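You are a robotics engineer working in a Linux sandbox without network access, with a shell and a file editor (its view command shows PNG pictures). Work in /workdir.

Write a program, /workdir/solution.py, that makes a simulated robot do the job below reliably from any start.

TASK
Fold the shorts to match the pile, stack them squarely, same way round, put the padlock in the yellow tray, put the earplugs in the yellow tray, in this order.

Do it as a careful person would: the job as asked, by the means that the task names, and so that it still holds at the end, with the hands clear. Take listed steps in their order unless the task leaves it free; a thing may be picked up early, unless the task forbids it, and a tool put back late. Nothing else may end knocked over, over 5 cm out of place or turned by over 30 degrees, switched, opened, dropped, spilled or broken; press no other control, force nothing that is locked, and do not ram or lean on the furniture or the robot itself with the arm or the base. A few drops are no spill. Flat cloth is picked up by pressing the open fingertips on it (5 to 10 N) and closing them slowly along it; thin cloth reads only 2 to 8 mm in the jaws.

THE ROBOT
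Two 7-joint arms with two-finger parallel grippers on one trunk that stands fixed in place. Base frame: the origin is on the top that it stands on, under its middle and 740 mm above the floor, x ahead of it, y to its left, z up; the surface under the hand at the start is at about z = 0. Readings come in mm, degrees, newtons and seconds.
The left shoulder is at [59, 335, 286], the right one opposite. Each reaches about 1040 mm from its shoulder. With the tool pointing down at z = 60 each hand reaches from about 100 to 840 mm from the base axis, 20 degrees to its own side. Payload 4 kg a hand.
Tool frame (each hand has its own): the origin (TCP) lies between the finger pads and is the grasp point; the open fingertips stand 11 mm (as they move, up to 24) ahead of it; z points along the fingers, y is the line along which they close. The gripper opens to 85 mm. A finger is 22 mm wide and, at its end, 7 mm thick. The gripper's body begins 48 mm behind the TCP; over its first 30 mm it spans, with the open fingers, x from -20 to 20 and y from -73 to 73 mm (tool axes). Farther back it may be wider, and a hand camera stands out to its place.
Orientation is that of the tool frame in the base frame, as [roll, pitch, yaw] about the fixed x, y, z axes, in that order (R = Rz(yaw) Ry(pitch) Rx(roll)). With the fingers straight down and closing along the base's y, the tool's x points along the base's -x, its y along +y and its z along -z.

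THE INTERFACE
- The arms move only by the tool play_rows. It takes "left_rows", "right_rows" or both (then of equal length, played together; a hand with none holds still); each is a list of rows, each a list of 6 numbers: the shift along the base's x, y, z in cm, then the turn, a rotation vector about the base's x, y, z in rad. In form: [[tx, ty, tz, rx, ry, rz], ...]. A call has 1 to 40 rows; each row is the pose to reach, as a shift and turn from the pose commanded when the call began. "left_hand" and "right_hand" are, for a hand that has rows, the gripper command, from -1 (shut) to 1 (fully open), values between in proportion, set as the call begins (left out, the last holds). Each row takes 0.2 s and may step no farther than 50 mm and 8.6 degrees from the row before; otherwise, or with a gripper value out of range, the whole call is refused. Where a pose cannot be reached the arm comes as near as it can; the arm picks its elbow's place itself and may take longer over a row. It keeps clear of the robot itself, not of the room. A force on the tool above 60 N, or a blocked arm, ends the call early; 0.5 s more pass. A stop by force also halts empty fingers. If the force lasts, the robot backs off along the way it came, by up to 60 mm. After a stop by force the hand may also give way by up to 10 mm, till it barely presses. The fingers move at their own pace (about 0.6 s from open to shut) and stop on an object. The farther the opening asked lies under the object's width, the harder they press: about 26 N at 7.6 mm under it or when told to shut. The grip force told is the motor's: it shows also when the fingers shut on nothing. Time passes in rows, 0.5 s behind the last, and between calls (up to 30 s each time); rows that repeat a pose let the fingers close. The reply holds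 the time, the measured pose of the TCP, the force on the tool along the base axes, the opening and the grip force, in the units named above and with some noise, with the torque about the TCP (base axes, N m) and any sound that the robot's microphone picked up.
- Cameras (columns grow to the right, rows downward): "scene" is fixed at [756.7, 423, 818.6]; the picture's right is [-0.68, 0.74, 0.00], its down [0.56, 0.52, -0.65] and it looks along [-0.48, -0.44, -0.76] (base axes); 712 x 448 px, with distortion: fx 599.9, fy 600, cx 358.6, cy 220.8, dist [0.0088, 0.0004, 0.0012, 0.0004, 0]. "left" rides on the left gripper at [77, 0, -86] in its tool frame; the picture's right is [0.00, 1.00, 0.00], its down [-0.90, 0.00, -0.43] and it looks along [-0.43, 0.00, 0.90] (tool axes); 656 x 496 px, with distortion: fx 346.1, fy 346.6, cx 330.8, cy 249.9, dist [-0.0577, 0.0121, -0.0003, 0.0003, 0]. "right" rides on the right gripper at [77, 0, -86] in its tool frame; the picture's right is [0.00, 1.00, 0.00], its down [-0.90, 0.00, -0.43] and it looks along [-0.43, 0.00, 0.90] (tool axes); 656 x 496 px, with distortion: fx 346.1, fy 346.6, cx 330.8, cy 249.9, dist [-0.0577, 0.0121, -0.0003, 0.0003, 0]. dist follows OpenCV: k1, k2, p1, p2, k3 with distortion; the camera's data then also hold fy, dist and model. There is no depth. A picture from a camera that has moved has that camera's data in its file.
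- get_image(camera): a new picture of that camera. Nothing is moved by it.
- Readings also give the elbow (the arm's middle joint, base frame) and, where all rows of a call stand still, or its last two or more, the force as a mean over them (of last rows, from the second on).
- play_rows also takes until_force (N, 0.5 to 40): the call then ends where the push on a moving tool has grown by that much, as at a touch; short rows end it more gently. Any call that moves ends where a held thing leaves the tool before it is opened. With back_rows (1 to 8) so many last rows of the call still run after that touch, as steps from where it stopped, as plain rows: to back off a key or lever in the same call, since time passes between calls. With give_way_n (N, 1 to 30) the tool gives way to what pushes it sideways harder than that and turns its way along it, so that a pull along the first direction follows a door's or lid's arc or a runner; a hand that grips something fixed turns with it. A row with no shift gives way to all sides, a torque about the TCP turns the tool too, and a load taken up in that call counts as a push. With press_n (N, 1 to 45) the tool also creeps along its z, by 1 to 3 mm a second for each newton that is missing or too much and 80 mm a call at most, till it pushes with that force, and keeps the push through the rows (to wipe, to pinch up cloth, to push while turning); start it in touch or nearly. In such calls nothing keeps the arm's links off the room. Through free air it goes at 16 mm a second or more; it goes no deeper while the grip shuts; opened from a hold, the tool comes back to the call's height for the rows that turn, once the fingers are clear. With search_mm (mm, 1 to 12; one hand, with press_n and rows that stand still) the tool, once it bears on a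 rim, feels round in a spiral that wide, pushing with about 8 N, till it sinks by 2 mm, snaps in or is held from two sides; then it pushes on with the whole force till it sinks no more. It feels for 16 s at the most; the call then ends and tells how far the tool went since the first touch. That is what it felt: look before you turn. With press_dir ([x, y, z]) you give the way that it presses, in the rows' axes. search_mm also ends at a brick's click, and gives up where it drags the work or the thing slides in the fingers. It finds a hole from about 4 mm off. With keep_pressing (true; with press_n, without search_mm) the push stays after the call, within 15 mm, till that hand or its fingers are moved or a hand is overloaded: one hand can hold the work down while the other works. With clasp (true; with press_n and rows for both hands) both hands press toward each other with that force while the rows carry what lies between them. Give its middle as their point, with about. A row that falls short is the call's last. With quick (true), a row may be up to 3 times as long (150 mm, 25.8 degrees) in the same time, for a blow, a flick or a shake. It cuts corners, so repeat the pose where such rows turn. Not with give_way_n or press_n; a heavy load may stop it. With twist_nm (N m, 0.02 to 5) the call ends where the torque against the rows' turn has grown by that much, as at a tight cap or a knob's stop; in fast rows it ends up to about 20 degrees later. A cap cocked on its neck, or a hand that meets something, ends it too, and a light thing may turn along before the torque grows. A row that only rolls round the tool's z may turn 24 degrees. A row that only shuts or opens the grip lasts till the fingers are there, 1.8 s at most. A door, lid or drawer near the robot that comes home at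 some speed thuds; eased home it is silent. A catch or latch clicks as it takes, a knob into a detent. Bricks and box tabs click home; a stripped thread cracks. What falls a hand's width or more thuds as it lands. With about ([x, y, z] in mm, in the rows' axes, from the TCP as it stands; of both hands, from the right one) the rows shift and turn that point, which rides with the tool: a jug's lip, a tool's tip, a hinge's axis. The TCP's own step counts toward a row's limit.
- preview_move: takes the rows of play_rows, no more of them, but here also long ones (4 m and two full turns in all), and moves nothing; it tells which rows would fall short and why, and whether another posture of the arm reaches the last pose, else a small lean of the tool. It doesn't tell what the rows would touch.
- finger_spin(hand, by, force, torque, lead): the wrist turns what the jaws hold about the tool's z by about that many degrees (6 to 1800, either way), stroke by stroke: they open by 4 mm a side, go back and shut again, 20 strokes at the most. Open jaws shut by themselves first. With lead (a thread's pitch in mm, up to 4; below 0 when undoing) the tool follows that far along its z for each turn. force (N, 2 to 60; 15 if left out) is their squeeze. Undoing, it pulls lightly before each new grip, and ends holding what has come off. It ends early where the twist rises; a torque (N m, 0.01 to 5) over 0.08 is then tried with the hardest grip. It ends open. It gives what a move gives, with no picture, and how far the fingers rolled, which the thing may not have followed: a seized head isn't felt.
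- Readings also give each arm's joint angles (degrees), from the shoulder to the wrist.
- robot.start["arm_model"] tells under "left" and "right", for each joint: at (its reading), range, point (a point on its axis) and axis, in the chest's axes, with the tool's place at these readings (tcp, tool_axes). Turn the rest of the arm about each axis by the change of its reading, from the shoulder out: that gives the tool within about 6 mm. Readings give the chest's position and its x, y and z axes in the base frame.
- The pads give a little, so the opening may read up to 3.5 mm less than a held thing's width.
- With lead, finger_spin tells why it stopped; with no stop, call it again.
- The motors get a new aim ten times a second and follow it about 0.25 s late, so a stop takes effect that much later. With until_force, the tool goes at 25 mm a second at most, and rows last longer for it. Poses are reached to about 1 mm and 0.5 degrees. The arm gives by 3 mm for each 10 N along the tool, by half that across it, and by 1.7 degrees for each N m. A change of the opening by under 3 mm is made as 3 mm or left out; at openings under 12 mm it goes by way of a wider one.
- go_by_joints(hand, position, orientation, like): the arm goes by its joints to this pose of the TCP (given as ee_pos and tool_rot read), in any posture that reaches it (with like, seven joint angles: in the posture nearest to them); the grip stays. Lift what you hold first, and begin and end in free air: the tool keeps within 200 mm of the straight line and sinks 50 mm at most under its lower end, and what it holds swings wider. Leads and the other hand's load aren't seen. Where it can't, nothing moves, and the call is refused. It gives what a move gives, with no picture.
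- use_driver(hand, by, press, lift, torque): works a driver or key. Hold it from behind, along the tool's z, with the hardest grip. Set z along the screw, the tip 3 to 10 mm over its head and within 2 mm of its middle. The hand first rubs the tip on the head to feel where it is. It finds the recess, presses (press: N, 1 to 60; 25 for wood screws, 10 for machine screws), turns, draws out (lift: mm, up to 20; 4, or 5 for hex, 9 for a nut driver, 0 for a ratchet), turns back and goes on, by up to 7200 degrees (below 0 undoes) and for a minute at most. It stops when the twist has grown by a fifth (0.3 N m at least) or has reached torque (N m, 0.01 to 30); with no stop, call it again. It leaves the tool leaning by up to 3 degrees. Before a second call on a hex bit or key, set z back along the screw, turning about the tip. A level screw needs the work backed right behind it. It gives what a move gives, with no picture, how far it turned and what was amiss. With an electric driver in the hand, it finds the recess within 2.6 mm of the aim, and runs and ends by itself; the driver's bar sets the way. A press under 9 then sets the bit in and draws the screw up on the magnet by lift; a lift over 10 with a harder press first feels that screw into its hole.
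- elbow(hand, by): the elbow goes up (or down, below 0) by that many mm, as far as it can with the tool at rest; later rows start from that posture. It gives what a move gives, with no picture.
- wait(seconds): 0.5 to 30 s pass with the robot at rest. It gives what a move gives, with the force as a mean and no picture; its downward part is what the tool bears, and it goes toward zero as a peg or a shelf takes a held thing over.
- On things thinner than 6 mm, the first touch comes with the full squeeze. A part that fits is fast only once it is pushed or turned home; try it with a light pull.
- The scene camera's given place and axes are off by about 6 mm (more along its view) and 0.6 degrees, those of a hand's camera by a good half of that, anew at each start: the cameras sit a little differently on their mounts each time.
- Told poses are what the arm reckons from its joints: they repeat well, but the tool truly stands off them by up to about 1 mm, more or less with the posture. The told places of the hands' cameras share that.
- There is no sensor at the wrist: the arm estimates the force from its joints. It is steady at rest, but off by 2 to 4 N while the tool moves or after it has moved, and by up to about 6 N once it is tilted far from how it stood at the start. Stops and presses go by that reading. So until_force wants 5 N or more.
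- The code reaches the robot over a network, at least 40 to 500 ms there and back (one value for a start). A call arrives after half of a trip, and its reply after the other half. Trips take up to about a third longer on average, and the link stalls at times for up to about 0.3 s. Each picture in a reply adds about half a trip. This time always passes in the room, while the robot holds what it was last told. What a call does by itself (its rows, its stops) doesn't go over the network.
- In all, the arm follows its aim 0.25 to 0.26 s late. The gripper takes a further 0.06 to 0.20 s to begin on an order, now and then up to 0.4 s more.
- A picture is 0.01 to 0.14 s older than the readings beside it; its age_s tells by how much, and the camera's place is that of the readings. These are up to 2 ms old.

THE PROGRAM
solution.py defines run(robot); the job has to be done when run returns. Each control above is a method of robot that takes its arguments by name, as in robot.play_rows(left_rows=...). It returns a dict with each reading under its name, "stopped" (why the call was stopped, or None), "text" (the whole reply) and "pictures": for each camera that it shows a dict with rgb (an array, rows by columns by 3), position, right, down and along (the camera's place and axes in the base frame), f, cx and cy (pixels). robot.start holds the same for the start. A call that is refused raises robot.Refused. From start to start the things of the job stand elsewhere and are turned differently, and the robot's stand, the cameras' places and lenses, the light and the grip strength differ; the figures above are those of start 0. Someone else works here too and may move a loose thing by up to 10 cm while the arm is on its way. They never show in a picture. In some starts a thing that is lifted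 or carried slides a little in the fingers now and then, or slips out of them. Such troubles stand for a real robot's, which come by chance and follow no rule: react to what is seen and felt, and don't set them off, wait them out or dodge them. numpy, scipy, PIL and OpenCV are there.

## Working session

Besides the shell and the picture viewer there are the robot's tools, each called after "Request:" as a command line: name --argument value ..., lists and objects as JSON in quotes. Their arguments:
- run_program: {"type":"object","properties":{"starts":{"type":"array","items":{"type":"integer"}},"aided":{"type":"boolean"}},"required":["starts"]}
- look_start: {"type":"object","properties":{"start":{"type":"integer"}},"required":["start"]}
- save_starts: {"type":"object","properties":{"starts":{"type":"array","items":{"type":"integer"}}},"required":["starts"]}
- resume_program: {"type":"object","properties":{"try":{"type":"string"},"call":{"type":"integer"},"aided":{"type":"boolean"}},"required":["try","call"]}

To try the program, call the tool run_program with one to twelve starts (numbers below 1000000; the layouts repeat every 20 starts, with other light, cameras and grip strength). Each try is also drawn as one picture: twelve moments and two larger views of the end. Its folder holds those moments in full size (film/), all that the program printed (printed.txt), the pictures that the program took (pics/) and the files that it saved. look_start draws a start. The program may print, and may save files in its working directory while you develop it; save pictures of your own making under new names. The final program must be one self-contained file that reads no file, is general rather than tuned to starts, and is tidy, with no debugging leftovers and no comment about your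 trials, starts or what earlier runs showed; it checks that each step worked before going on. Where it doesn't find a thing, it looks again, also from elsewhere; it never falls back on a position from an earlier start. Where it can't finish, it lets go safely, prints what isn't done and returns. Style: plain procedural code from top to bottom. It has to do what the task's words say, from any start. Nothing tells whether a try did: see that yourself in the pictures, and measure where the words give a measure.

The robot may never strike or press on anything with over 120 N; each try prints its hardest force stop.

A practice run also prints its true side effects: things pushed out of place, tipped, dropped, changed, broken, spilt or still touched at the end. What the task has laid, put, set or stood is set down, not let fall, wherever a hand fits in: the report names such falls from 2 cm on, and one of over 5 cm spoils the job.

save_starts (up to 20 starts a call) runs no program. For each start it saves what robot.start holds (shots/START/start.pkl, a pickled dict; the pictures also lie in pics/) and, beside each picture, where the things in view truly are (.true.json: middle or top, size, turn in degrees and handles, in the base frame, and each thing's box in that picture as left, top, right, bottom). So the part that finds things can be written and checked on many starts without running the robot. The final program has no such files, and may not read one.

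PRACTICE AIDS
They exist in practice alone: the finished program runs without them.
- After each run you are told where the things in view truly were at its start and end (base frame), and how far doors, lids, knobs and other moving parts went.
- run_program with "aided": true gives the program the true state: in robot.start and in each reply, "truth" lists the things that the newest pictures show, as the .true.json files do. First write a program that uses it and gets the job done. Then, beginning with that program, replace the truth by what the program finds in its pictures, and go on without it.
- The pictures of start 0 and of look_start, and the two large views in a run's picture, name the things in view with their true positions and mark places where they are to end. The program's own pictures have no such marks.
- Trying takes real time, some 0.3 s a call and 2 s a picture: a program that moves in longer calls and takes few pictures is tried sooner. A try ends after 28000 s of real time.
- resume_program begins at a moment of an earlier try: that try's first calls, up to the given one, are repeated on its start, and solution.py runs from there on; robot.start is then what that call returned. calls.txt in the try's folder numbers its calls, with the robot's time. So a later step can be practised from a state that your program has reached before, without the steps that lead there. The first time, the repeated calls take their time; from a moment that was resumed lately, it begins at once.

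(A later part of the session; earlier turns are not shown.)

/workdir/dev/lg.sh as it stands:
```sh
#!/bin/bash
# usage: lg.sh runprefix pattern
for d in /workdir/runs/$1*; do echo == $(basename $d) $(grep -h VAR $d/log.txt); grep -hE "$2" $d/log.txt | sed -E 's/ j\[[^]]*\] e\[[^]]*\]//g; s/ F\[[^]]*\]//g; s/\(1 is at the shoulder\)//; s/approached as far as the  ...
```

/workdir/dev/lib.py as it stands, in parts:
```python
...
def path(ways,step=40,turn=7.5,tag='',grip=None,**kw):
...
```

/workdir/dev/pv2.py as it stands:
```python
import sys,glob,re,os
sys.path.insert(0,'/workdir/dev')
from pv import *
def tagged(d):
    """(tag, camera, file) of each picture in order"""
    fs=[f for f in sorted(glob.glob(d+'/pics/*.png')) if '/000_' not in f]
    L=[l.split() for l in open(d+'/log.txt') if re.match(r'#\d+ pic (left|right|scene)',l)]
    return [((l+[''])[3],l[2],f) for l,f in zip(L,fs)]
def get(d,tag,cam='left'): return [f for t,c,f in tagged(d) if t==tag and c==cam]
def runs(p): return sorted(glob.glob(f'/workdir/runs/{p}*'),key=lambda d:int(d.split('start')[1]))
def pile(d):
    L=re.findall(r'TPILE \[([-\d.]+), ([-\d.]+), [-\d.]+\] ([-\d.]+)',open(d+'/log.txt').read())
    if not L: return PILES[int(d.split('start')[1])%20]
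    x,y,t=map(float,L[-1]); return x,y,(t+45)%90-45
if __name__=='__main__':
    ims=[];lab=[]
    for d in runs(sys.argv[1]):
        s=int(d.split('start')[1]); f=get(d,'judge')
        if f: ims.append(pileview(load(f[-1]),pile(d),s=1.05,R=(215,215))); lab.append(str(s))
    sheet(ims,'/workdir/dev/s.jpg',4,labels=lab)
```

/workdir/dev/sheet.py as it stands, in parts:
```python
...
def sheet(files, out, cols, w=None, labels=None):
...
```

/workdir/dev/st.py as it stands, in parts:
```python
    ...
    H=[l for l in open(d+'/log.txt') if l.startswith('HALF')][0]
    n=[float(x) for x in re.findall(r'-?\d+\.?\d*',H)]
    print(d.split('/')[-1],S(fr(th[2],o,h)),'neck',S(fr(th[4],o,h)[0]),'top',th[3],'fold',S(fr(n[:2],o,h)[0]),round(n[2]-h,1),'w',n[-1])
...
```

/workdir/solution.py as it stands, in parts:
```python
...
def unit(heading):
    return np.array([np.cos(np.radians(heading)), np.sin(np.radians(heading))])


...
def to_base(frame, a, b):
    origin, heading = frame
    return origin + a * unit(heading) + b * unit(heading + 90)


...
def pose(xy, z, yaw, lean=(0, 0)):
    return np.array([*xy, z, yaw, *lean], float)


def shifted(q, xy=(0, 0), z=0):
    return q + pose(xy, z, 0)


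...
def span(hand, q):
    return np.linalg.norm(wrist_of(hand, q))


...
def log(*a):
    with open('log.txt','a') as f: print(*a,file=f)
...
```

Request:
run_program --starts '[42,45,46,50,53,55,56,57,43,47,49,58]' --aided true

```text
start 42: the program crashed; ended at 101 s after 49 calls; force stops 0; side effects: none; picture: runs/019_start42/film.png
truly, at the start (base frame, mm): blue work shorts middle [372.0, 295.0, 3.0], its own corners (two of the hem, then the upper outer ends) [[610.0, -22.0, 7.0], [610.0, 612.0, 7.0], [130.0, 493.0, 7.0], [131.0, 100.0, 11.0]], the middle of its top edge [130.0, 295.0, 2.0], 100% lying open; padlock middle [536.0, -213.0, 9.0], turned -64.0 degrees; issue tray top [380.0, -95.0, 4.0], turned 90.0 degrees; earplugs middle [570.0, -129.0, 10.0], turned 12.0 degrees; yellow tray middle [380.0, -95.0, 13.0], turned 90.0 degrees
truly, at the end (base frame, mm): blue work shorts middle [437.0, 779.0, 43.0], its own corners (two of the hem, then the upper outer ends) [[345.0, 937.0, 33.0], [331.0, 935.0, 41.0], [304.0, 827.0, 34.0], [301.0, 822.0, 55.0]], the middle of its top edge [304.0, 644.0, 48.0], 29% lying open; padlock middle [536.0, -213.0, 9.0], turned -64.0 degrees; earplugs middle [570.0, -129.0, 10.0], turned 12.0 degrees; folded blue shorts middle [423.0, 807.0, 24.0], turned 92.0 degrees; folded blue shorts middle [427.0, 813.0, 8.0], turned 89.0 degrees
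Traceback (most recent call last):
  File "solution.py", line 644, in run
    fold_onto_pile(bot, frame, flat)
    ~~~~~~~~~~~~~~^^^^^^^^^^^^^^^^^^
  File "solution.py", line 559, in fold_onto_pile
    pats(bot, pile, pile_length)  #DBG
    ~~~~^^^^^^^^^^^^^^^^^^^^^^^^
  File "solution.py", line 703, in pats
    travel(bot,{'left':reachable('left',shifted(q,z=60))},step=35)
    ~~~~~~^^^^^^^^^^^^^^^^^^^^^^^^^^^^^^^^^^^^^^^^^^^^^^^^^^^^^^^^
  File "solution.py", line 168, in travel
    raise RuntimeError("a move was stopped: " + str(stopped))
RuntimeError: a move was stopped: stopped in row 3 (left hand): the held thing left the tool; the commanded pose is now the measured one

start 45: the program crashed; ended at 108 s after 53 calls; force stops 0; side effects: none; picture: runs/019_start45/film.png
truly, at the start (base frame, mm): blue work shorts middle [372.0, 245.0, 3.0], its own corners (two of the hem, then the upper outer ends) [[610.0, -72.0, 7.0], [610.0, 562.0, 7.0], [130.0, 443.0, 7.0], [131.0, 50.0, 11.0]], the middle of its top edge [130.0, 245.0, 2.0], 100% lying open; padlock middle [594.0, -205.0, 9.0], turned 94.0 degrees; issue tray top [380.0, -145.0, 4.0], turned 90.0 degrees; earplugs middle [500.0, -172.0, 10.0], turned 18.0 degrees; yellow tray middle [380.0, -145.0, 13.0], turned 90.0 degrees
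truly, at the end (base frame, mm): blue work shorts middle [488.0, 657.0, 36.0], its own corners (two of the hem, then the upper outer ends) [[391.0, 809.0, 34.0], [356.0, 779.0, 34.0], [356.0, 707.0, 36.0], [347.0, 702.0, 54.0]], the middle of its top edge [362.0, 526.0, 10.0], 29% lying open; padlock middle [594.0, -205.0, 9.0], turned 94.0 degrees; issue tray top [380.0, -145.0, 4.0], turned 90.0 degrees; earplugs middle [500.0, -172.0, 10.0], turned 18.0 degrees; folded blue shorts middle [471.0, 753.0, 24.0], turned 92.0 degrees; folded blue shorts middle [476.0, 759.0, 8.0], turned 90.0 degrees
Traceback (most recent call last):
  File "solution.py", line 644, in run
    fold_onto_pile(bot, frame, flat)
    ~~~~~~~~~~~~~~^^^^^^^^^^^^^^^^^^
  File "solution.py", line 559, in fold_onto_pile
    pats(bot, pile, pile_length)  #DBG
    ~~~~^^^^^^^^^^^^^^^^^^^^^^^^
  File "solution.py", line 703, in pats
    travel(bot,{'left':reachable('left',shifted(q,z=60))},step=35)
    ~~~~~~^^^^^^^^^^^^^^^^^^^^^^^^^^^^^^^^^^^^^^^^^^^^^^^^^^^^^^^^
  File "solution.py", line 168, in travel
    raise RuntimeError("a move was stopped: " + str(stopped))
RuntimeError: a move was stopped: stopped in row 3 (left hand): the held thing left the tool; the commanded pose is now the measured one

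start 46: the program ran to its end; ended at 111 s after 62 calls; force stops 1, the hardest at 60 N; side effects: none; picture: runs/019_start46/film.png
truly, at the start (base frame, mm): blue work shorts middle [372.0, 195.0, 3.0], its own corners (two of the hem, then the upper outer ends) [[610.0, -122.0, 7.0], [610.0, 512.0, 7.0], [130.0, 393.0, 7.0], [131.0, 0.0, 11.0]], the middle of its top edge [130.0, 195.0, 2.0], 100% lying open; padlock middle [532.0, -194.0, 9.0], turned 55.0 degrees; issue tray top [380.0, -195.0, 4.0], turned 90.0 degrees; earplugs middle [611.0, -229.0, 10.0], turned 0.0 degrees; yellow tray middle [380.0, -195.0, 13.0], turned 90.0 degrees
truly, at the end (base frame, mm): blue work shorts middle [359.0, 712.0, 41.0], its own corners (two of the hem, then the upper outer ends) [[334.0, 879.0, 33.0], [312.0, 895.0, 21.0], [219.0, 798.0, 35.0], [229.0, 790.0, 51.0]], the middle of its top edge [183.0, 610.0, 45.0], 31% lying open; padlock middle [532.0, -194.0, 9.0], turned 55.0 degrees; issue tray top [380.0, -195.0, 4.0], turned 90.0 degrees; earplugs middle [611.0, -229.0, 10.0], turned 0.0 degrees; folded blue shorts middle [352.0, 729.0, 24.0], turned 78.0 degrees; folded blue shorts middle [358.0, 733.0, 8.0], turned 76.0 degrees

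start 50: the program crashed; ended at 113 s after 49 calls; force stops 0; side effects: none; picture: runs/019_start50/film.png
truly, at the start (base frame, mm): blue work shorts middle [372.0, 195.0, 3.0], its own corners (two of the hem, then the upper outer ends) [[610.0, -122.0, 7.0], [610.0, 512.0, 7.0], [130.0, 393.0, 7.0], [131.0, 0.0, 11.0]], the middle of its top edge [130.0, 195.0, 2.0], 100% lying open; padlock middle [580.0, -224.0, 9.0], turned 19.0 degrees; issue tray top [380.0, -195.0, 4.0], turned 90.0 degrees; earplugs middle [496.0, -201.0, 10.0], turned -168.0 degrees; yellow tray middle [380.0, -195.0, 13.0], turned 90.0 degrees
truly, at the end (base frame, mm): blue work shorts middle [473.0, 667.0, 42.0], its own corners (two of the hem, then the upper outer ends) [[395.0, 823.0, 33.0], [377.0, 827.0, 38.0], [327.0, 726.0, 36.0], [327.0, 716.0, 52.0]], the middle of its top edge [325.0, 533.0, 45.0], 30% lying open; padlock middle [580.0, -224.0, 9.0], turned 19.0 degrees; issue tray top [380.0, -195.0, 4.0], turned 90.0 degrees; earplugs middle [496.0, -201.0, 10.0], turned -168.0 degrees; folded blue shorts middle [453.0, 696.0, 24.0], turned 90.0 degrees; folded blue shorts middle [458.0, 702.0, 8.0], turned 87.0 degrees
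Traceback (most recent call last):
  File "solution.py", line 644, in run
    fold_onto_pile(bot, frame, flat)
    ~~~~~~~~~~~~~~^^^^^^^^^^^^^^^^^^
  File "solution.py", line 559, in fold_onto_pile
    pats(bot, pile, pile_length)  #DBG
    ~~~~^^^^^^^^^^^^^^^^^^^^^^^^
  File "solution.py", line 703, in pats
    travel(bot,{'left':reachable('left',shifted(q,z=60))},step=35)
    ~~~~~~^^^^^^^^^^^^^^^^^^^^^^^^^^^^^^^^^^^^^^^^^^^^^^^^^^^^^^^^
  File "solution.py", line 168, in travel
    raise RuntimeError("a move was stopped: " + str(stopped))
RuntimeError: a move was stopped: stopped in row 3 (left hand): the held thing left the tool; the commanded pose is now the measured one

start 53: the program crashed; ended at 114 s after 53 calls; force stops 0; side effects: none; picture: runs/019_start53/film.png
truly, at the start (base frame, mm): blue work shorts middle [372.0, 195.0, 3.0], its own corners (two of the hem, then the upper outer ends) [[610.0, -122.0, 7.0], [610.0, 512.0, 7.0], [130.0, 393.0, 7.0], [131.0, 0.0, 11.0]], the middle of its top edge [130.0, 195.0, 2.0], 100% lying open; padlock middle [520.0, -165.0, 9.0], turned -173.0 degrees; issue tray top [380.0, -195.0, 4.0], turned 90.0 degrees; earplugs middle [576.0, -249.0, 10.0], turned 38.0 degrees; yellow tray middle [380.0, -195.0, 13.0], turned 90.0 degrees
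truly, at the end (base frame, mm): blue work shorts middle [380.0, 676.0, 42.0], its own corners (two of the hem, then the upper outer ends) [[286.0, 815.0, 33.0], [259.0, 822.0, 35.0], [226.0, 717.0, 36.0], [235.0, 711.0, 58.0]], the middle of its top edge [251.0, 530.0, 47.0], 30% lying open; padlock middle [520.0, -165.0, 9.0], turned -173.0 degrees; issue tray top [380.0, -195.0, 4.0], turned 90.0 degrees; earplugs middle [576.0, -249.0, 10.0], turned 38.0 degrees; folded blue shorts middle [362.0, 694.0, 24.0], turned 98.0 degrees; folded blue shorts middle [367.0, 700.0, 8.0], turned 96.0 degrees
Traceback (most recent call last):
  File "solution.py", line 644, in run
    fold_onto_pile(bot, frame, flat)
    ~~~~~~~~~~~~~~^^^^^^^^^^^^^^^^^^
  File "solution.py", line 559, in fold_onto_pile
    pats(bot, pile, pile_length)  #DBG
    ~~~~^^^^^^^^^^^^^^^^^^^^^^^^
  File "solution.py", line 703, in pats
    travel(bot,{'left':reachable('left',shifted(q,z=60))},step=35)
    ~~~~~~^^^^^^^^^^^^^^^^^^^^^^^^^^^^^^^^^^^^^^^^^^^^^^^^^^^^^^^^
  File "solution.py", line 168, in travel
    raise RuntimeError("a move was stopped: " + str(stopped))
RuntimeError: a move was stopped: stopped in row 3 (left hand): the held thing left the tool; the commanded pose is now the measured one

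start 55: the program crashed; ended at 115 s after 53 calls; force stops 0; side effects: none; picture: runs/019_start55/film.png
truly, at the start (base frame, mm): blue work shorts middle [372.0, 295.0, 3.0], its own corners (two of the hem, then the upper outer ends) [[610.0, -22.0, 7.0], [610.0, 612.0, 7.0], [130.0, 493.0, 7.0], [131.0, 100.0, 11.0]], the middle of its top edge [130.0, 295.0, 2.0], 100% lying open; padlock middle [510.0, -99.0, 9.0], turned 86.0 degrees; issue tray top [380.0, -95.0, 4.0], turned 90.0 degrees; earplugs middle [495.0, -232.0, 10.0], turned -135.0 degrees; yellow tray middle [380.0, -95.0, 13.0], turned 90.0 degrees
truly, at the end (base frame, mm): blue work shorts middle [447.0, 763.0, 42.0], its own corners (two of the hem, then the upper outer ends) [[352.0, 925.0, 31.0], [339.0, 926.0, 44.0], [301.0, 793.0, 34.0], [303.0, 788.0, 56.0]], the middle of its top edge [328.0, 610.0, 49.0], 30% lying open; padlock middle [510.0, -99.0, 9.0], turned 86.0 degrees; issue tray top [380.0, -95.0, 4.0], turned 90.0 degrees; earplugs middle [495.0, -232.0, 10.0], turned -135.0 degrees; folded blue shorts middle [432.0, 794.0, 24.0], turned 95.0 degrees; folded blue shorts middle [436.0, 800.0, 8.0], turned 92.0 degrees
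Traceback (most recent call last):
  File "solution.py", line 644, in run
    fold_onto_pile(bot, frame, flat)
    ~~~~~~~~~~~~~~^^^^^^^^^^^^^^^^^^
  File "solution.py", line 559, in fold_onto_pile
    pats(bot, pile, pile_length)  #DBG
    ~~~~^^^^^^^^^^^^^^^^^^^^^^^^
  File "solution.py", line 703, in pats
    travel(bot,{'left':reachable('left',shifted(q,z=60))},step=35)
    ~~~~~~^^^^^^^^^^^^^^^^^^^^^^^^^^^^^^^^^^^^^^^^^^^^^^^^^^^^^^^^
  File "solution.py", line 168, in travel
    raise RuntimeError("a move was stopped: " + str(stopped))
RuntimeError: a move was stopped: stopped in row 3 (left hand): the held thing left the tool; the commanded pose is now the measured one

start 56: the program crashed; ended at 97 s after 49 calls; force stops 0; side effects: none; picture: runs/019_start56/film.png
truly, at the start (base frame, mm): blue work shorts middle [372.0, 295.0, 3.0], its own corners (two of the hem, then the upper outer ends) [[610.0, -22.0, 7.0], [610.0, 612.0, 7.0], [130.0, 493.0, 7.0], [131.0, 100.0, 11.0]], the middle of its top edge [130.0, 295.0, 2.0], 100% lying open; padlock middle [524.0, -200.0, 9.0], turned -96.0 degrees; issue tray top [380.0, -95.0, 4.0], turned 90.0 degrees; earplugs middle [592.0, -117.0, 10.0], turned 100.0 degrees; yellow tray middle [380.0, -95.0, 13.0], turned 90.0 degrees
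truly, at the end (base frame, mm): blue work shorts middle [412.0, 790.0, 42.0], its own corners (two of the hem, then the upper outer ends) [[311.0, 934.0, 33.0], [288.0, 936.0, 26.0], [257.0, 822.0, 35.0], [273.0, 833.0, 51.0]], the middle of its top edge [298.0, 644.0, 49.0], 30% lying open; padlock middle [524.0, -200.0, 9.0], turned -96.0 degrees; earplugs middle [592.0, -117.0, 10.0], turned 100.0 degrees; folded blue shorts middle [392.0, 809.0, 24.0], turned 98.0 degrees; folded blue shorts middle [396.0, 816.0, 8.0], turned 95.0 degrees
Traceback (most recent call last):
  File "solution.py", line 644, in run
    fold_onto_pile(bot, frame, flat)
    ~~~~~~~~~~~~~~^^^^^^^^^^^^^^^^^^
  File "solution.py", line 559, in fold_onto_pile
    pats(bot, pile, pile_length)  #DBG
    ~~~~^^^^^^^^^^^^^^^^^^^^^^^^
  File "solution.py", line 703, in pats
    travel(bot,{'left':reachable('left',shifted(q,z=60))},step=35)
    ~~~~~~^^^^^^^^^^^^^^^^^^^^^^^^^^^^^^^^^^^^^^^^^^^^^^^^^^^^^^^^
  File "solution.py", line 168, in travel
    raise RuntimeError("a move was stopped: " + str(stopped))
RuntimeError: a move was stopped: stopped in row 3 (left hand): the held thing left the tool; the commanded pose is now the measured one

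start 57: the simulator could not run this start; take another

start 43: the program crashed; ended at 99 s after 49 calls; force stops 0; side effects: none; picture: runs/019_start43/film.png
truly, at the start (base frame, mm): blue work shorts middle [372.0, 195.0, 3.0], its own corners (two of the hem, then the upper outer ends) [[610.0, -122.0, 7.0], [610.0, 512.0, 7.0], [130.0, 393.0, 7.0], [131.0, 0.0, 11.0]], the middle of its top edge [130.0, 195.0, 2.0], 100% lying open; padlock middle [544.0, -240.0, 9.0], turned 69.0 degrees; issue tray top [380.0, -195.0, 4.0], turned 90.0 degrees; earplugs middle [541.0, -174.0, 10.0], turned 86.0 degrees; yellow tray middle [380.0, -195.0, 13.0], turned 90.0 degrees
truly, at the end (base frame, mm): blue work shorts middle [395.0, 706.0, 43.0], its own corners (two of the hem, then the upper outer ends) [[389.0, 878.0, 34.0], [360.0, 879.0, 24.0], [286.0, 815.0, 34.0], [285.0, 810.0, 55.0]], the middle of its top edge [212.0, 644.0, 50.0], 30% lying open; padlock middle [544.0, -240.0, 9.0], turned 69.0 degrees; issue tray top [380.0, -195.0, 4.0], turned 90.0 degrees; earplugs middle [541.0, -174.0, 10.0], turned 86.0 degrees; folded blue shorts middle [393.0, 731.0, 24.0], turned 69.0 degrees; folded blue shorts middle [400.0, 735.0, 8.0], turned 66.0 degrees
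Traceback (most recent call last):
  File "solution.py", line 644, in run
    fold_onto_pile(bot, frame, flat)
    ~~~~~~~~~~~~~~^^^^^^^^^^^^^^^^^^
  File "solution.py", line 559, in fold_onto_pile
    pats(bot, pile, pile_length)  #DBG
    ~~~~^^^^^^^^^^^^^^^^^^^^^^^^
  File "solution.py", line 703, in pats
    travel(bot,{'left':reachable('left',shifted(q,z=60))},step=35)
    ~~~~~~^^^^^^^^^^^^^^^^^^^^^^^^^^^^^^^^^^^^^^^^^^^^^^^^^^^^^^^^
  File "solution.py", line 168, in travel
    raise RuntimeError("a move was stopped: " + str(stopped))
RuntimeError: a move was stopped: stopped in row 3 (left hand): the held thing left the tool; the commanded pose is now the measured one

start 47: the program crashed; ended at 104 s after 53 calls; force stops 0; side effects: none; picture: runs/019_start47/film.png
truly, at the start (base frame, mm): blue work shorts middle [372.0, 295.0, 3.0], its own corners (two of the hem, then the upper outer ends) [[610.0, -22.0, 7.0], [610.0, 612.0, 7.0], [130.0, 493.0, 7.0], [131.0, 100.0, 11.0]], the middle of its top edge [130.0, 295.0, 2.0], 100% lying open; padlock middle [563.0, -235.0, 9.0], turned 135.0 degrees; issue tray top [380.0, -95.0, 4.0], turned 90.0 degrees; earplugs middle [583.0, -117.0, 10.0], turned 100.0 degrees; yellow tray middle [380.0, -95.0, 13.0], turned 90.0 degrees
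truly, at the end (base frame, mm): blue work shorts middle [360.0, 814.0, 42.0], its own corners (two of the hem, then the upper outer ends) [[263.0, 941.0, 33.0], [232.0, 953.0, 27.0], [199.0, 833.0, 36.0], [214.0, 814.0, 56.0]], the middle of its top edge [253.0, 645.0, 44.0], 31% lying open; issue tray top [380.0, -95.0, 4.0], turned 90.0 degrees; earplugs middle [583.0, -117.0, 10.0], turned 100.0 degrees; folded blue shorts middle [340.0, 825.0, 24.0], turned 107.0 degrees; yellow tray middle [380.0, -95.0, 13.0], turned 90.0 degrees
Traceback (most recent call last):
  File "solution.py", line 644, in run
    fold_onto_pile(bot, frame, flat)
    ~~~~~~~~~~~~~~^^^^^^^^^^^^^^^^^^
  File "solution.py", line 559, in fold_onto_pile
    pats(bot, pile, pile_length)  #DBG
    ~~~~^^^^^^^^^^^^^^^^^^^^^^^^
  File "solution.py", line 703, in pats
    travel(bot,{'left':reachable('left',shifted(q,z=60))},step=35)
    ~~~~~~^^^^^^^^^^^^^^^^^^^^^^^^^^^^^^^^^^^^^^^^^^^^^^^^^^^^^^^^
  File "solution.py", line 168, in travel
    raise RuntimeError("a move was stopped: " + str(stopped))
RuntimeError: a move was stopped: stopped in row 3 (left hand): the held thing left the tool; the commanded pose is now the measured one

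start 49: the program crashed; ended at 121 s after 53 calls; force stops 0; side effects: none; picture: runs/019_start49/film.png
truly, at the start (base frame, mm): blue work shorts middle [372.0, 195.0, 3.0], its own corners (two of the hem, then the upper outer ends) [[610.0, -122.0, 7.0], [610.0, 512.0, 7.0], [130.0, 393.0, 7.0], [131.0, 0.0, 11.0]], the middle of its top edge [130.0, 195.0, 2.0], 100% lying open; padlock middle [591.0, -268.0, 9.0], turned -6.0 degrees; issue tray top [380.0, -195.0, 4.0], turned 90.0 degrees; earplugs middle [514.0, -188.0, 10.0], turned -129.0 degrees; yellow tray middle [380.0, -195.0, 13.0], turned 90.0 degrees
truly, at the end (base frame, mm): blue work shorts middle [385.0, 709.0, 47.0], its own corners (two of the hem, then the upper outer ends) [[380.0, 871.0, 34.0], [333.0, 888.0, 16.0], [271.0, 789.0, 35.0], [260.0, 791.0, 51.0]], the middle of its top edge [254.0, 609.0, 41.0], 27% lying open; padlock middle [591.0, -268.0, 9.0], turned -6.0 degrees; issue tray top [380.0, -195.0, 4.0], turned 90.0 degrees; earplugs middle [514.0, -188.0, 10.0], turned -129.0 degrees; folded blue shorts middle [377.0, 732.0, 24.0], turned 74.0 degrees; folded blue shorts middle [383.0, 736.0, 8.0], turned 71.0 degrees
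Traceback (most recent call last):
  File "solution.py", line 644, in run
    fold_onto_pile(bot, frame, flat)
    ~~~~~~~~~~~~~~^^^^^^^^^^^^^^^^^^
  File "solution.py", line 559, in fold_onto_pile
    pats(bot, pile, pile_length)  #DBG
    ~~~~^^^^^^^^^^^^^^^^^^^^^^^^
  File "solution.py", line 703, in pats
    travel(bot,{'left':reachable('left',shifted(q,z=60))},step=35)
    ~~~~~~^^^^^^^^^^^^^^^^^^^^^^^^^^^^^^^^^^^^^^^^^^^^^^^^^^^^^^^^
  File "solution.py", line 168, in travel
    raise RuntimeError("a move was stopped: " + str(stopped))
RuntimeError: a move was stopped: stopped in row 3 (left hand): the held thing left the tool; the commanded pose is now the measured one

start 58: the program crashed; ended at 102 s after 53 calls; force stops 0; side effects: none; picture: runs/019_start58/film.png
truly, at the start (base frame, mm): blue work shorts middle [372.0, 295.0, 3.0], its own corners (two of the hem, then the upper outer ends) [[610.0, -22.0, 7.0], [610.0, 612.0, 7.0], [130.0, 493.0, 7.0], [131.0, 100.0, 11.0]], the middle of its top edge [130.0, 295.0, 2.0], 100% lying open; padlock middle [546.0, -61.0, 9.0], turned 103.0 degrees; issue tray top [380.0, -95.0, 4.0], turned 90.0 degrees; earplugs middle [472.0, -255.0, 10.0], turned 173.0 degrees; yellow tray middle [380.0, -95.0, 13.0], turned 90.0 degrees
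truly, at the end (base frame, mm): blue work shorts middle [403.0, 821.0, 41.0], its own corners (two of the hem, then the upper outer ends) [[310.0, 948.0, 33.0], [290.0, 972.0, 30.0], [235.0, 851.0, 35.0], [257.0, 857.0, 49.0]], the middle of its top edge [271.0, 676.0, 57.0], 31% lying open; padlock middle [546.0, -61.0, 9.0], turned 103.0 degrees; issue tray top [380.0, -95.0, 4.0], turned 90.0 degrees; earplugs middle [472.0, -255.0, 10.0], turned 173.0 degrees; folded blue shorts middle [384.0, 834.0, 24.0], turned 102.0 degrees; folded blue shorts middle [388.0, 840.0, 8.0], turned 99.0 degrees; yellow tray middle [380.0, -95.0, 13.0], turned 90.0 degrees
Traceback (most recent call last):
  File "solution.py", line 644, in run
    fold_onto_pile(bot, frame, flat)
    ~~~~~~~~~~~~~~^^^^^^^^^^^^^^^^^^
  File "solution.py", line 559, in fold_onto_pile
    pats(bot, pile, pile_length)  #DBG
    ~~~~^^^^^^^^^^^^^^^^^^^^^^^^
  File "solution.py", line 703, in pats
    travel(bot,{'left':reachable('left',shifted(q,z=60))},step=35)
    ~~~~~~^^^^^^^^^^^^^^^^^^^^^^^^^^^^^^^^^^^^^^^^^^^^^^^^^^^^^^^^
  File "solution.py", line 168, in travel
    raise RuntimeError("a move was stopped: " + str(stopped))
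RuntimeError: a move was stopped: stopped in row 3 (left hand): the held thing left the tool; the commanded pose is now the measured one
```

```bash
cd /workdir; python3 dev/st.py 019; for d in runs/019_*; do echo $(basename $d) $(grep -h "^VAR" $d/log.txt | sed "s/.*clothonly': 1//; s/[' ]//g") $(grep -h "^DRAG" $d/log.txt) $(grep -h "^   TRUTH" $d/log.txt | tail -4 | awk '{print $4}'); grep -h JUDGE $d/log.txt | awk '{print "    ",$2,$3,$4,$5,$6,$9,$11,$12,$13,$14}'; done;  dev/lg.sh 019 'stopped|reach|short' 260 | grep -v '^=='; python3 dev/pv2.py 019
```

```text
019_start42 [[466,321,18],[476,319,2],[-2,196,4],[-2,179,26]] neck [-1,5,12] top 26.0 fold [-1,7] 2.5 w 299.0
019_start43 [[467,317,10],[476,319,2],[-2,194,4],[-4,182,26]] neck [0,4,14] top 27.0 fold [-5,6] 2.5 w 305.0
019_start45 [[459,330,11],[475,319,2],[-3,196,4],[-11,181,28]] neck [-2,2,11] top 28.0 fold [-15,-3] 3.6 w 309.0
019_start46 [[466,302,12],[469,318,3],[-5,184,6],[3,167,28]] neck [-1,-7,6] top 29.0 fold [5,-5] 1.3 w 314.0
019_start47 [[467,306,10],[477,319,2],[-1,195,6],[2,171,26]] neck [0,1,5] top 32.0 fold [0,2] 0.2 w 316.0
019_start49 [[464,315,12],[475,319,2],[-3,193,5],[-10,182,23]] neck [0,0,12] top 34.0 fold [-12,0] 3.6 w 300.0
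019_start50 [[466,308,14],[472,318,2],[-5,191,6],[-6,173,25]] neck [-2,-5,7] top 29.0 fold [-3,-10] 2.5 w 302.0
019_start53 [[465,307,15],[476,319,2],[-1,194,6],[-6,169,27]] neck [0,0,5] top 31.0 fold [0,-8] 2.5 w 305.0
019_start55 [[465,317,18],[476,319,2],[-2,197,5],[-4,179,26]] neck [-2,4,11] top 26.0 fold [-3,2] 2.5 w 299.0
019_start56 [[466,307,12],[476,319,2],[-2,192,6],[-6,171,17]] neck [0,-1,4] top 30.0 fold [-4,-11] 2.5 w 310.0
019_start57 [[470,313,9],[476,319,2],[-2,194,5],[-1,175,28]] neck [0,1,10] top 28.0 fold [-6,1] 2.5 w 304.0
019_start58 [[468,299,13],[477,319,2],[-2,195,5],[4,168,28]] neck [0,-1,7] top 29.0 fold [5,0] 0.2 w 316.0
[[481,-315,7],[479,319,7],[-1,198,7],[2,-195,11]]
019_start42 } DRAG 135 238 83 84 82 70
     [-73,133,33] [-87,131,41] [-118,24,34] [-121,19,55] [-125,-159,48] 70.0 [-87,131] [-125,-159] [113,-159] [132,112]
019_start43 ,ro:30,rw:30,rz:22} DRAG 0 260 88 80 80 75
     [-56,135,34] [-83,127,24] [-129,40,34] [-129,35,56] [-138,-146,50] 75.0 [-139,-146] [115,-146] [134,111] [-83,127]
019_start45 ,pf:25} DRAG 45 260 83 83 81 69
     [-78,59,34] [-114,30,34] [-117,-42,36] [-126,-47,55] [-119,-222,10] 69.0 [-114,30] [-119,-222] [124,-221] [120,53]
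019_start46 } DRAG 5 242 72 71 63 63
     [-49,144,33] [-74,155,21] [-145,41,36] [-133,33,52] [-140,-151,45] 72.0 [-140,-151] [110,-144] [132,114] [-74,155]
     [-49,143,33] [-74,154,21] [-144,40,35] [-133,34,51] [-141,-152,45] 63.0 [-141,-152] [114,-145] [137,115] [-74,154]
019_start47 ,pf:25} DRAG 155 215 84 84 83 73
     [-40,132,33] [-66,153,28] [-132,49,36] [-124,25,56] [-138,-146,46] 73.0 [-66,153] [-138,-146] [116,-151] [127,117]
019_start49 ,pf:25} DRAG 5 256 93 89 89 83
     [-36,134,34] [-87,137,17] [-118,26,35] [-130,24,51] [-84,-152,41] 83.0 [-84,-152] [104,-151] [127,99] [-87,137]
019_start50 ,ro:30,rw:30,rz:22} DRAG 35 260 84 80 78 70
     [-58,127,33] [-76,131,38] [-126,30,36] [-126,20,52] [-128,-163,45] 70.0 [-76,131] [-128,-163] [130,-158] [137,111]
019_start53 ,lo:30,lw:40,lz:12,pf:25} DRAG 20 260 86 84 78 72
     [-60,130,33] [-85,140,35] [-133,41,36] [-125,34,58] [-136,-149,47] 72.0 [-85,140] [-136,-149] [123,-154] [139,114]
019_start55 ,ro:30,rw:30,rz:22} DRAG 130 260 79 79 77 69
     [-71,136,31] [-84,137,44] [-131,8,34] [-129,3,56] [-117,-176,49] 69.0 [-84,137] [-116,-178] [116,-158] [126,113]
019_start56 ,lo:30,lw:40,lz:12,pf:25} DRAG 140 237 81 81 79 67
     [-64,132,33] [-87,137,27] [-132,31,35] [-115,39,51] [-117,-151,49] 67.0 [-87,137] [-117,-151] [122,-158] [137,113]
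019_start57 } DRAG 115 260 82 83 81 72
     [-64,117,33] [-75,134,33] [-128,29,35] [-119,22,57] [-127,-160,49] 72.0 [-75,134] [-127,-160] [129,-162] [131,103]
019_start58 ,lo:30,lw:40,lz:12,pf:25} DRAG 170 228 82 83 82 74
     [-51,123,33] [-66,151,29] [-144,47,36] [-120,46,50] [-145,-134,55] 74.0 [-66,151] [-148,-136] [125,-145] [146,108]
#49 t101.2 pats l [535.2,872.8,97.9] [-178,3,3] o70.4 g0.0 stopped in row 3 (left hand): the held thing left the tool
#49 t99.0 pats l [523.6,745.4,97.3] [158,0,0] o70.3 g0.0 stopped in row 3 (left hand): the held thing left the tool
#53 t107.5 pats l [582.7,750.0,88.0] [-178,-1,0] o70.0 g0.1 stopped in row 3 (left hand): the held thing left the tool
#11 t18.1 pinch l [592.8,-97.1,1.9] [180,0,5] o16.9 g3.8 | r [146.4,20.8,3.9] [-180,1,5] o4.0 g43.8 stops so far: 1, the hardest at 60 N stopped in row 1 (right hand): the force on the tool passed its limit at 60 N (the readings are from after the stop)
#53 t103.8 pats l [433.2,919.1,86.1] [-163,0,0] o70.5 g0.0 stopped in row 3 (left hand): the held thing left the tool
#53 t121.2 pats l [501.4,758.3,90.1] [164,0,0] o70.0 g0.2 stopped in row 3 (left hand): the held thing left the tool
#49 t112.7 pats l [579.0,750.2,96.4] [179,0,0] o70.4 g0.0 stopped in row 3 (left hand): the held thing left the tool
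#53 t113.9 pats l [470.4,766.7,89.7] [-172,0,0] o69.6 g0.1 stopped in row 3 (left hand): the held thing left the tool
#53 t114.4 pats l [543.0,862.2,96.9] [-176,2,3] o70.4 g0.1 stopped in row 3 (left hand): the held thing left the tool
#49 t97.1 pats l [500.6,885.5,87.9] [-172,1,1] o70.4 g0.0 stopped in row 3 (left hand): the held thing left the tool
#53 t101.7 pats l [486.8,921.2,89.2] [-168,2,4] o70.4 g0.0 stopped in row 3 (left hand): the held thing left the tool
```

View /workdir/dev/s.jpg

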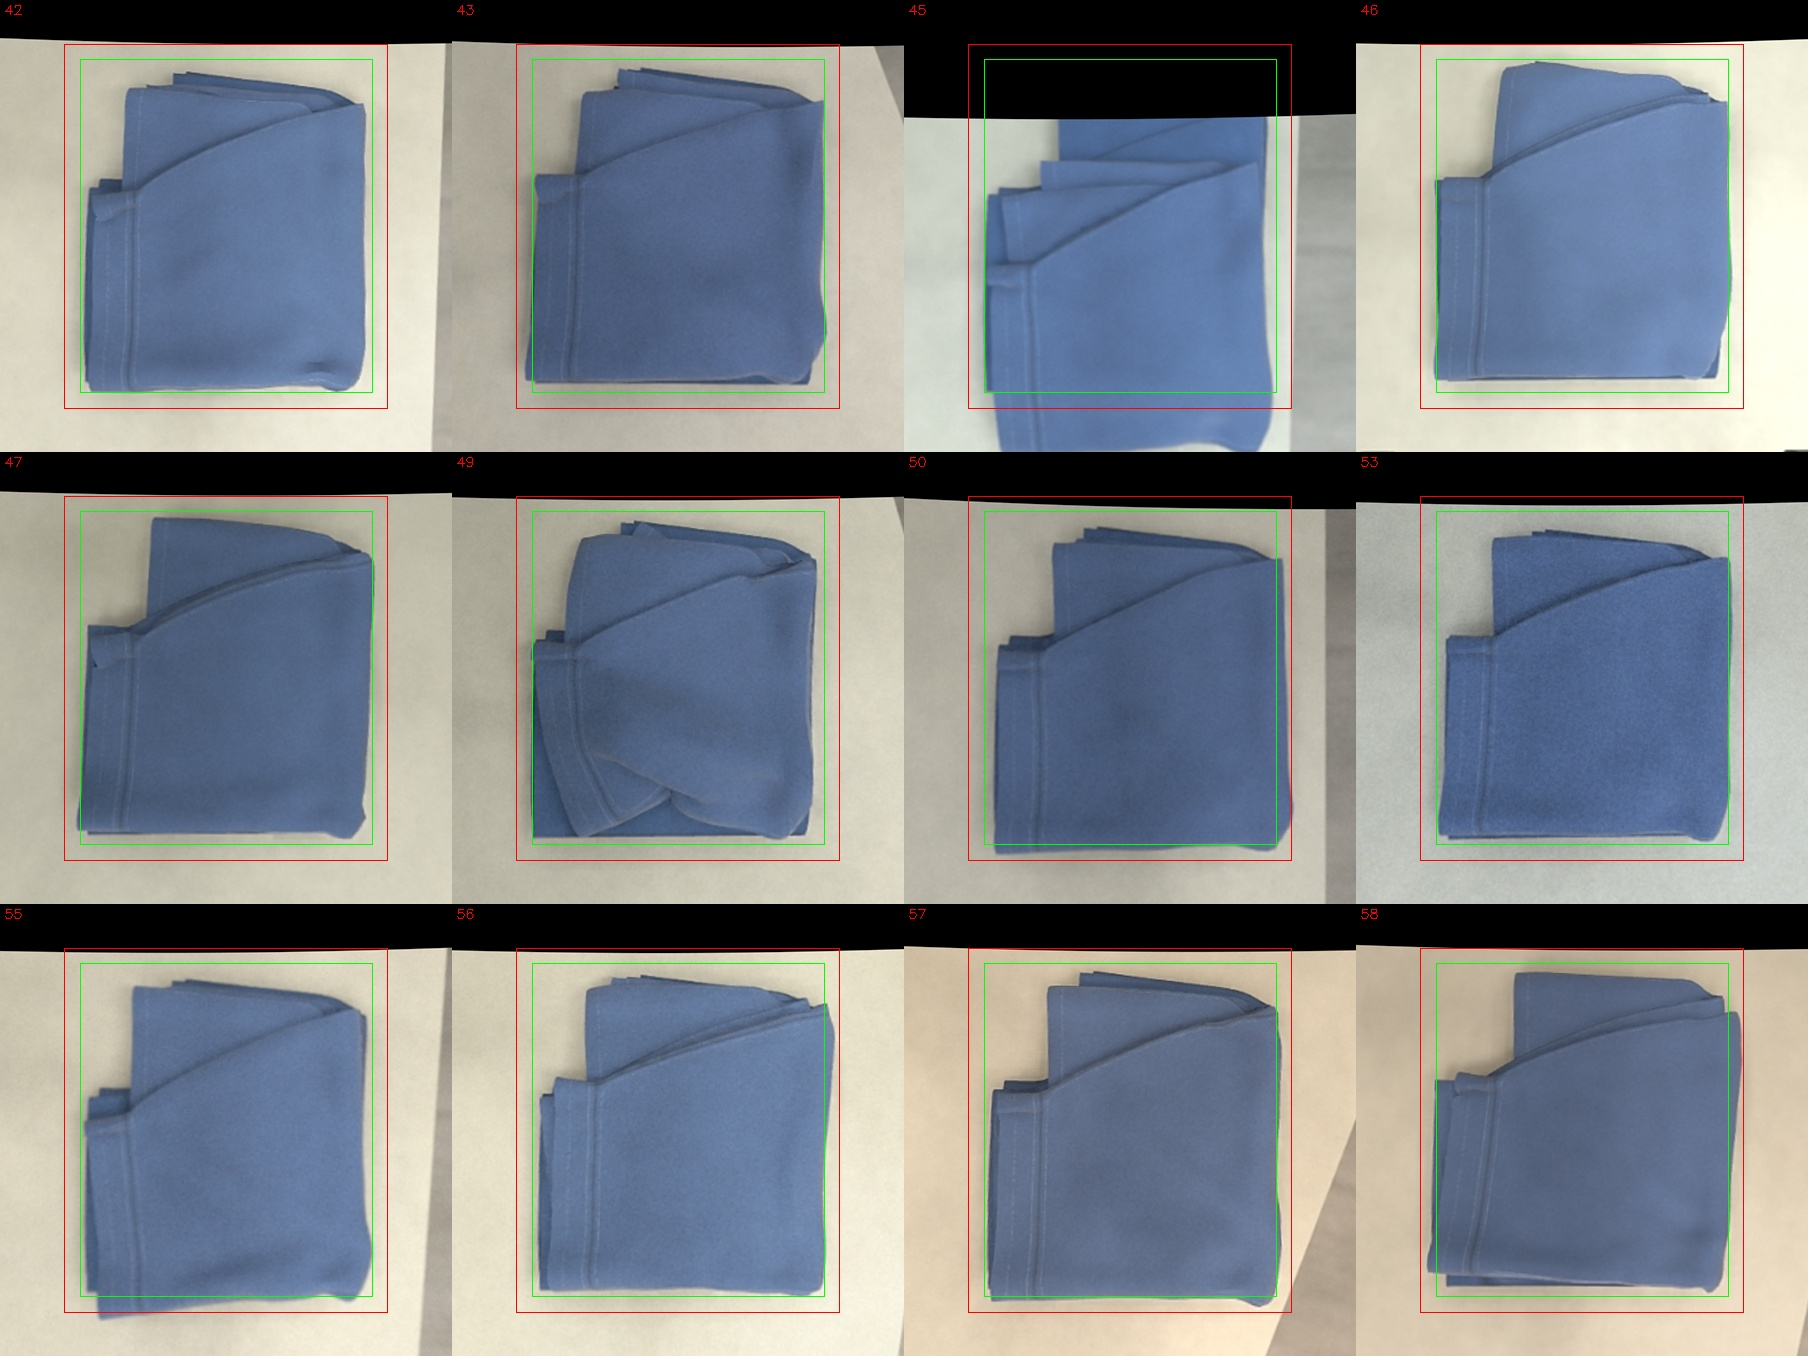

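```bash
cd /workdir; tail -3 runs/019_start57/log.txt | cut -c1-200; tail -2 runs/019_start57/calls.txt; python3 - <<'E'
import sys; sys.path.insert(0,'/workdir')
import solution as s, numpy as np,re
l=[x for x in open('/workdir/runs/019_start57/log.txt') if x.startswith('PILE')][0]; n=[float(x) for x in re.findall(r'-?\d+\.?\d*',l)]
pile=(np.array(n[:2]),n[2]); q=s.pose(s.to_base(pile,n[3]+30,-190),130,pile[1]+270,40*s.unit(pile[1]+90))
print('least span in the dev loop',min(s.span('right',s.shifted(q,(0,-k))) for k in range(0,2000,5)))
E
grep -h "^PILE\|TPILE\|^HALF\|^FLAT" runs/019_start45/log.txt; grep -n "while" dev/*.py | grep "main\|dbg"; for d in runs/019_*; do echo $(basename $d) $(grep -h "^PILE" $d/log.txt) $(grep -h "TPILE" $d/log.txt | head -1); done; python3 - <<'E'
import sys; sys.path.insert(0,'/workdir/dev')
from pv2 import *
ims=[];lab=[]
d='/workdir/runs/019_start45'; T=tagged(d); print([(t,c,f[-12:]) for t,c,f in T])
for t,c,f in T[4:8]: ims.append(cv2.imread(f)); lab.append('45 '+f[-12:])
for s in (49,46,47,53): ims.append(cv2.imread(get(f'/workdir/runs/019_start{s}','side','right')[0])); lab.append(f'{s} side')
sheet(ims,'/workdir/dev/s.jpg',4,w=480,labels=lab)
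E
```

```text
#48 pic left judge
   TRUTH [464,707,43] [[335,814,33],[319,826,33],[307,709,35],[318,706,57]] 72 [376,533,49]
JUDGE [-64,117,33] [-75,134,33] [-128,29,35] [-119,22,57] [-127,-160,49] [18,-29,43] top 72.0 corners [-75,134] [-127,-160] [129,-162] [131,103]
least span in the dev loop 734.6487973320715
FLAT [121.  252.8] 0.0 488 {'waist': 198, 'hem': 320} 256564
   TPILE [471.0, 753.0, 24.0] 92.0
PILE [337.  525.9] 2.3 273.7 85344
HALF [115.  242.3] 3.4 496.5 0.505 222 309.0
dev/dbg.py:14:    while f and f.f_code.co_name!='run': names.append(f.f_code.co_name); f=f.f_back
dev/dbg.py:48:    while span('right',q)>715: q=shifted(q,(0,-5))
dev/main.py:241:    while span(hand, q) > WRIST_SPAN[1]:
019_start42 PILE [288.2 652.4] 1.1 267.3 73452 TPILE [421.0, 806.0, 24.0] 92.0
019_start43 PILE [205.3 641. ] -21.8 274.1 75332 TPILE [393.0, 731.0, 24.0] 69.0
019_start45 PILE [337. 525.9] 2.3 273.7 85344 TPILE [471.0, 753.0, 24.0] 92.0
019_start46 PILE [191.7 608.9] -11.5 267.9 73328 TPILE [351.0, 728.0, 24.0] 78.0
019_start47 PILE [255.3 640.3] 17.0 270.0 73424 TPILE [339.0, 823.0, 24.0] 107.0
019_start49 PILE [195.5 623.2] -15.9 274.7 75752 TPILE [376.0, 732.0, 24.0] 74.0
019_start50 PILE [318. 539.9] -1.1 273.9 76260 TPILE [452.0, 695.0, 24.0] 90.0
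019_start53 PILE [252.2 520.2] 8.1 269.8 74336 TPILE [362.0, 693.0, 24.0] 98.0
019_start55 PILE [306.3 627.1] 4.6 270.7 74304 TPILE [431.0, 793.0, 24.0] 94.0
019_start56 PILE [278. 637.5] 8.0 272.4 74872 TPILE [391.0, 809.0, 24.0] 98.0
019_start57 PILE [361.7 537.6] 20.3 275.0 75364 TPILE [437.0, 727.0, 24.0] 111.0
019_start58 PILE [284.7 658.7] 11.5 268.9 72936 TPILE [383.0, 833.0, 24.0] 102.0
[('', 'left', '004_left.png'), ('', 'left', '006_left.png'), ('', 'left', '008_left.png'), ('', 'left', '011_left.png'), ('', 'left', '013_left.png'), ('', 'right', '14_right.png'), ('', 'left', '029_left.png'), ('', 'left', '031_left.png'), ('', 'left', '034_left.png'), ('', 'left', '036_left.png'), ('over', 'left', '047_left.png'), ('lay', 'left', '050_left.png'), ('rfree', 'left', '055_left.png'), ('drag', 'left', '057_left.png'), ('judge', 'left', '062_left.png'), ('side', 'right', '65_right.png')]tail: cannot open 'runs/019_start57/calls.txt' for reading: No such file or directory
```

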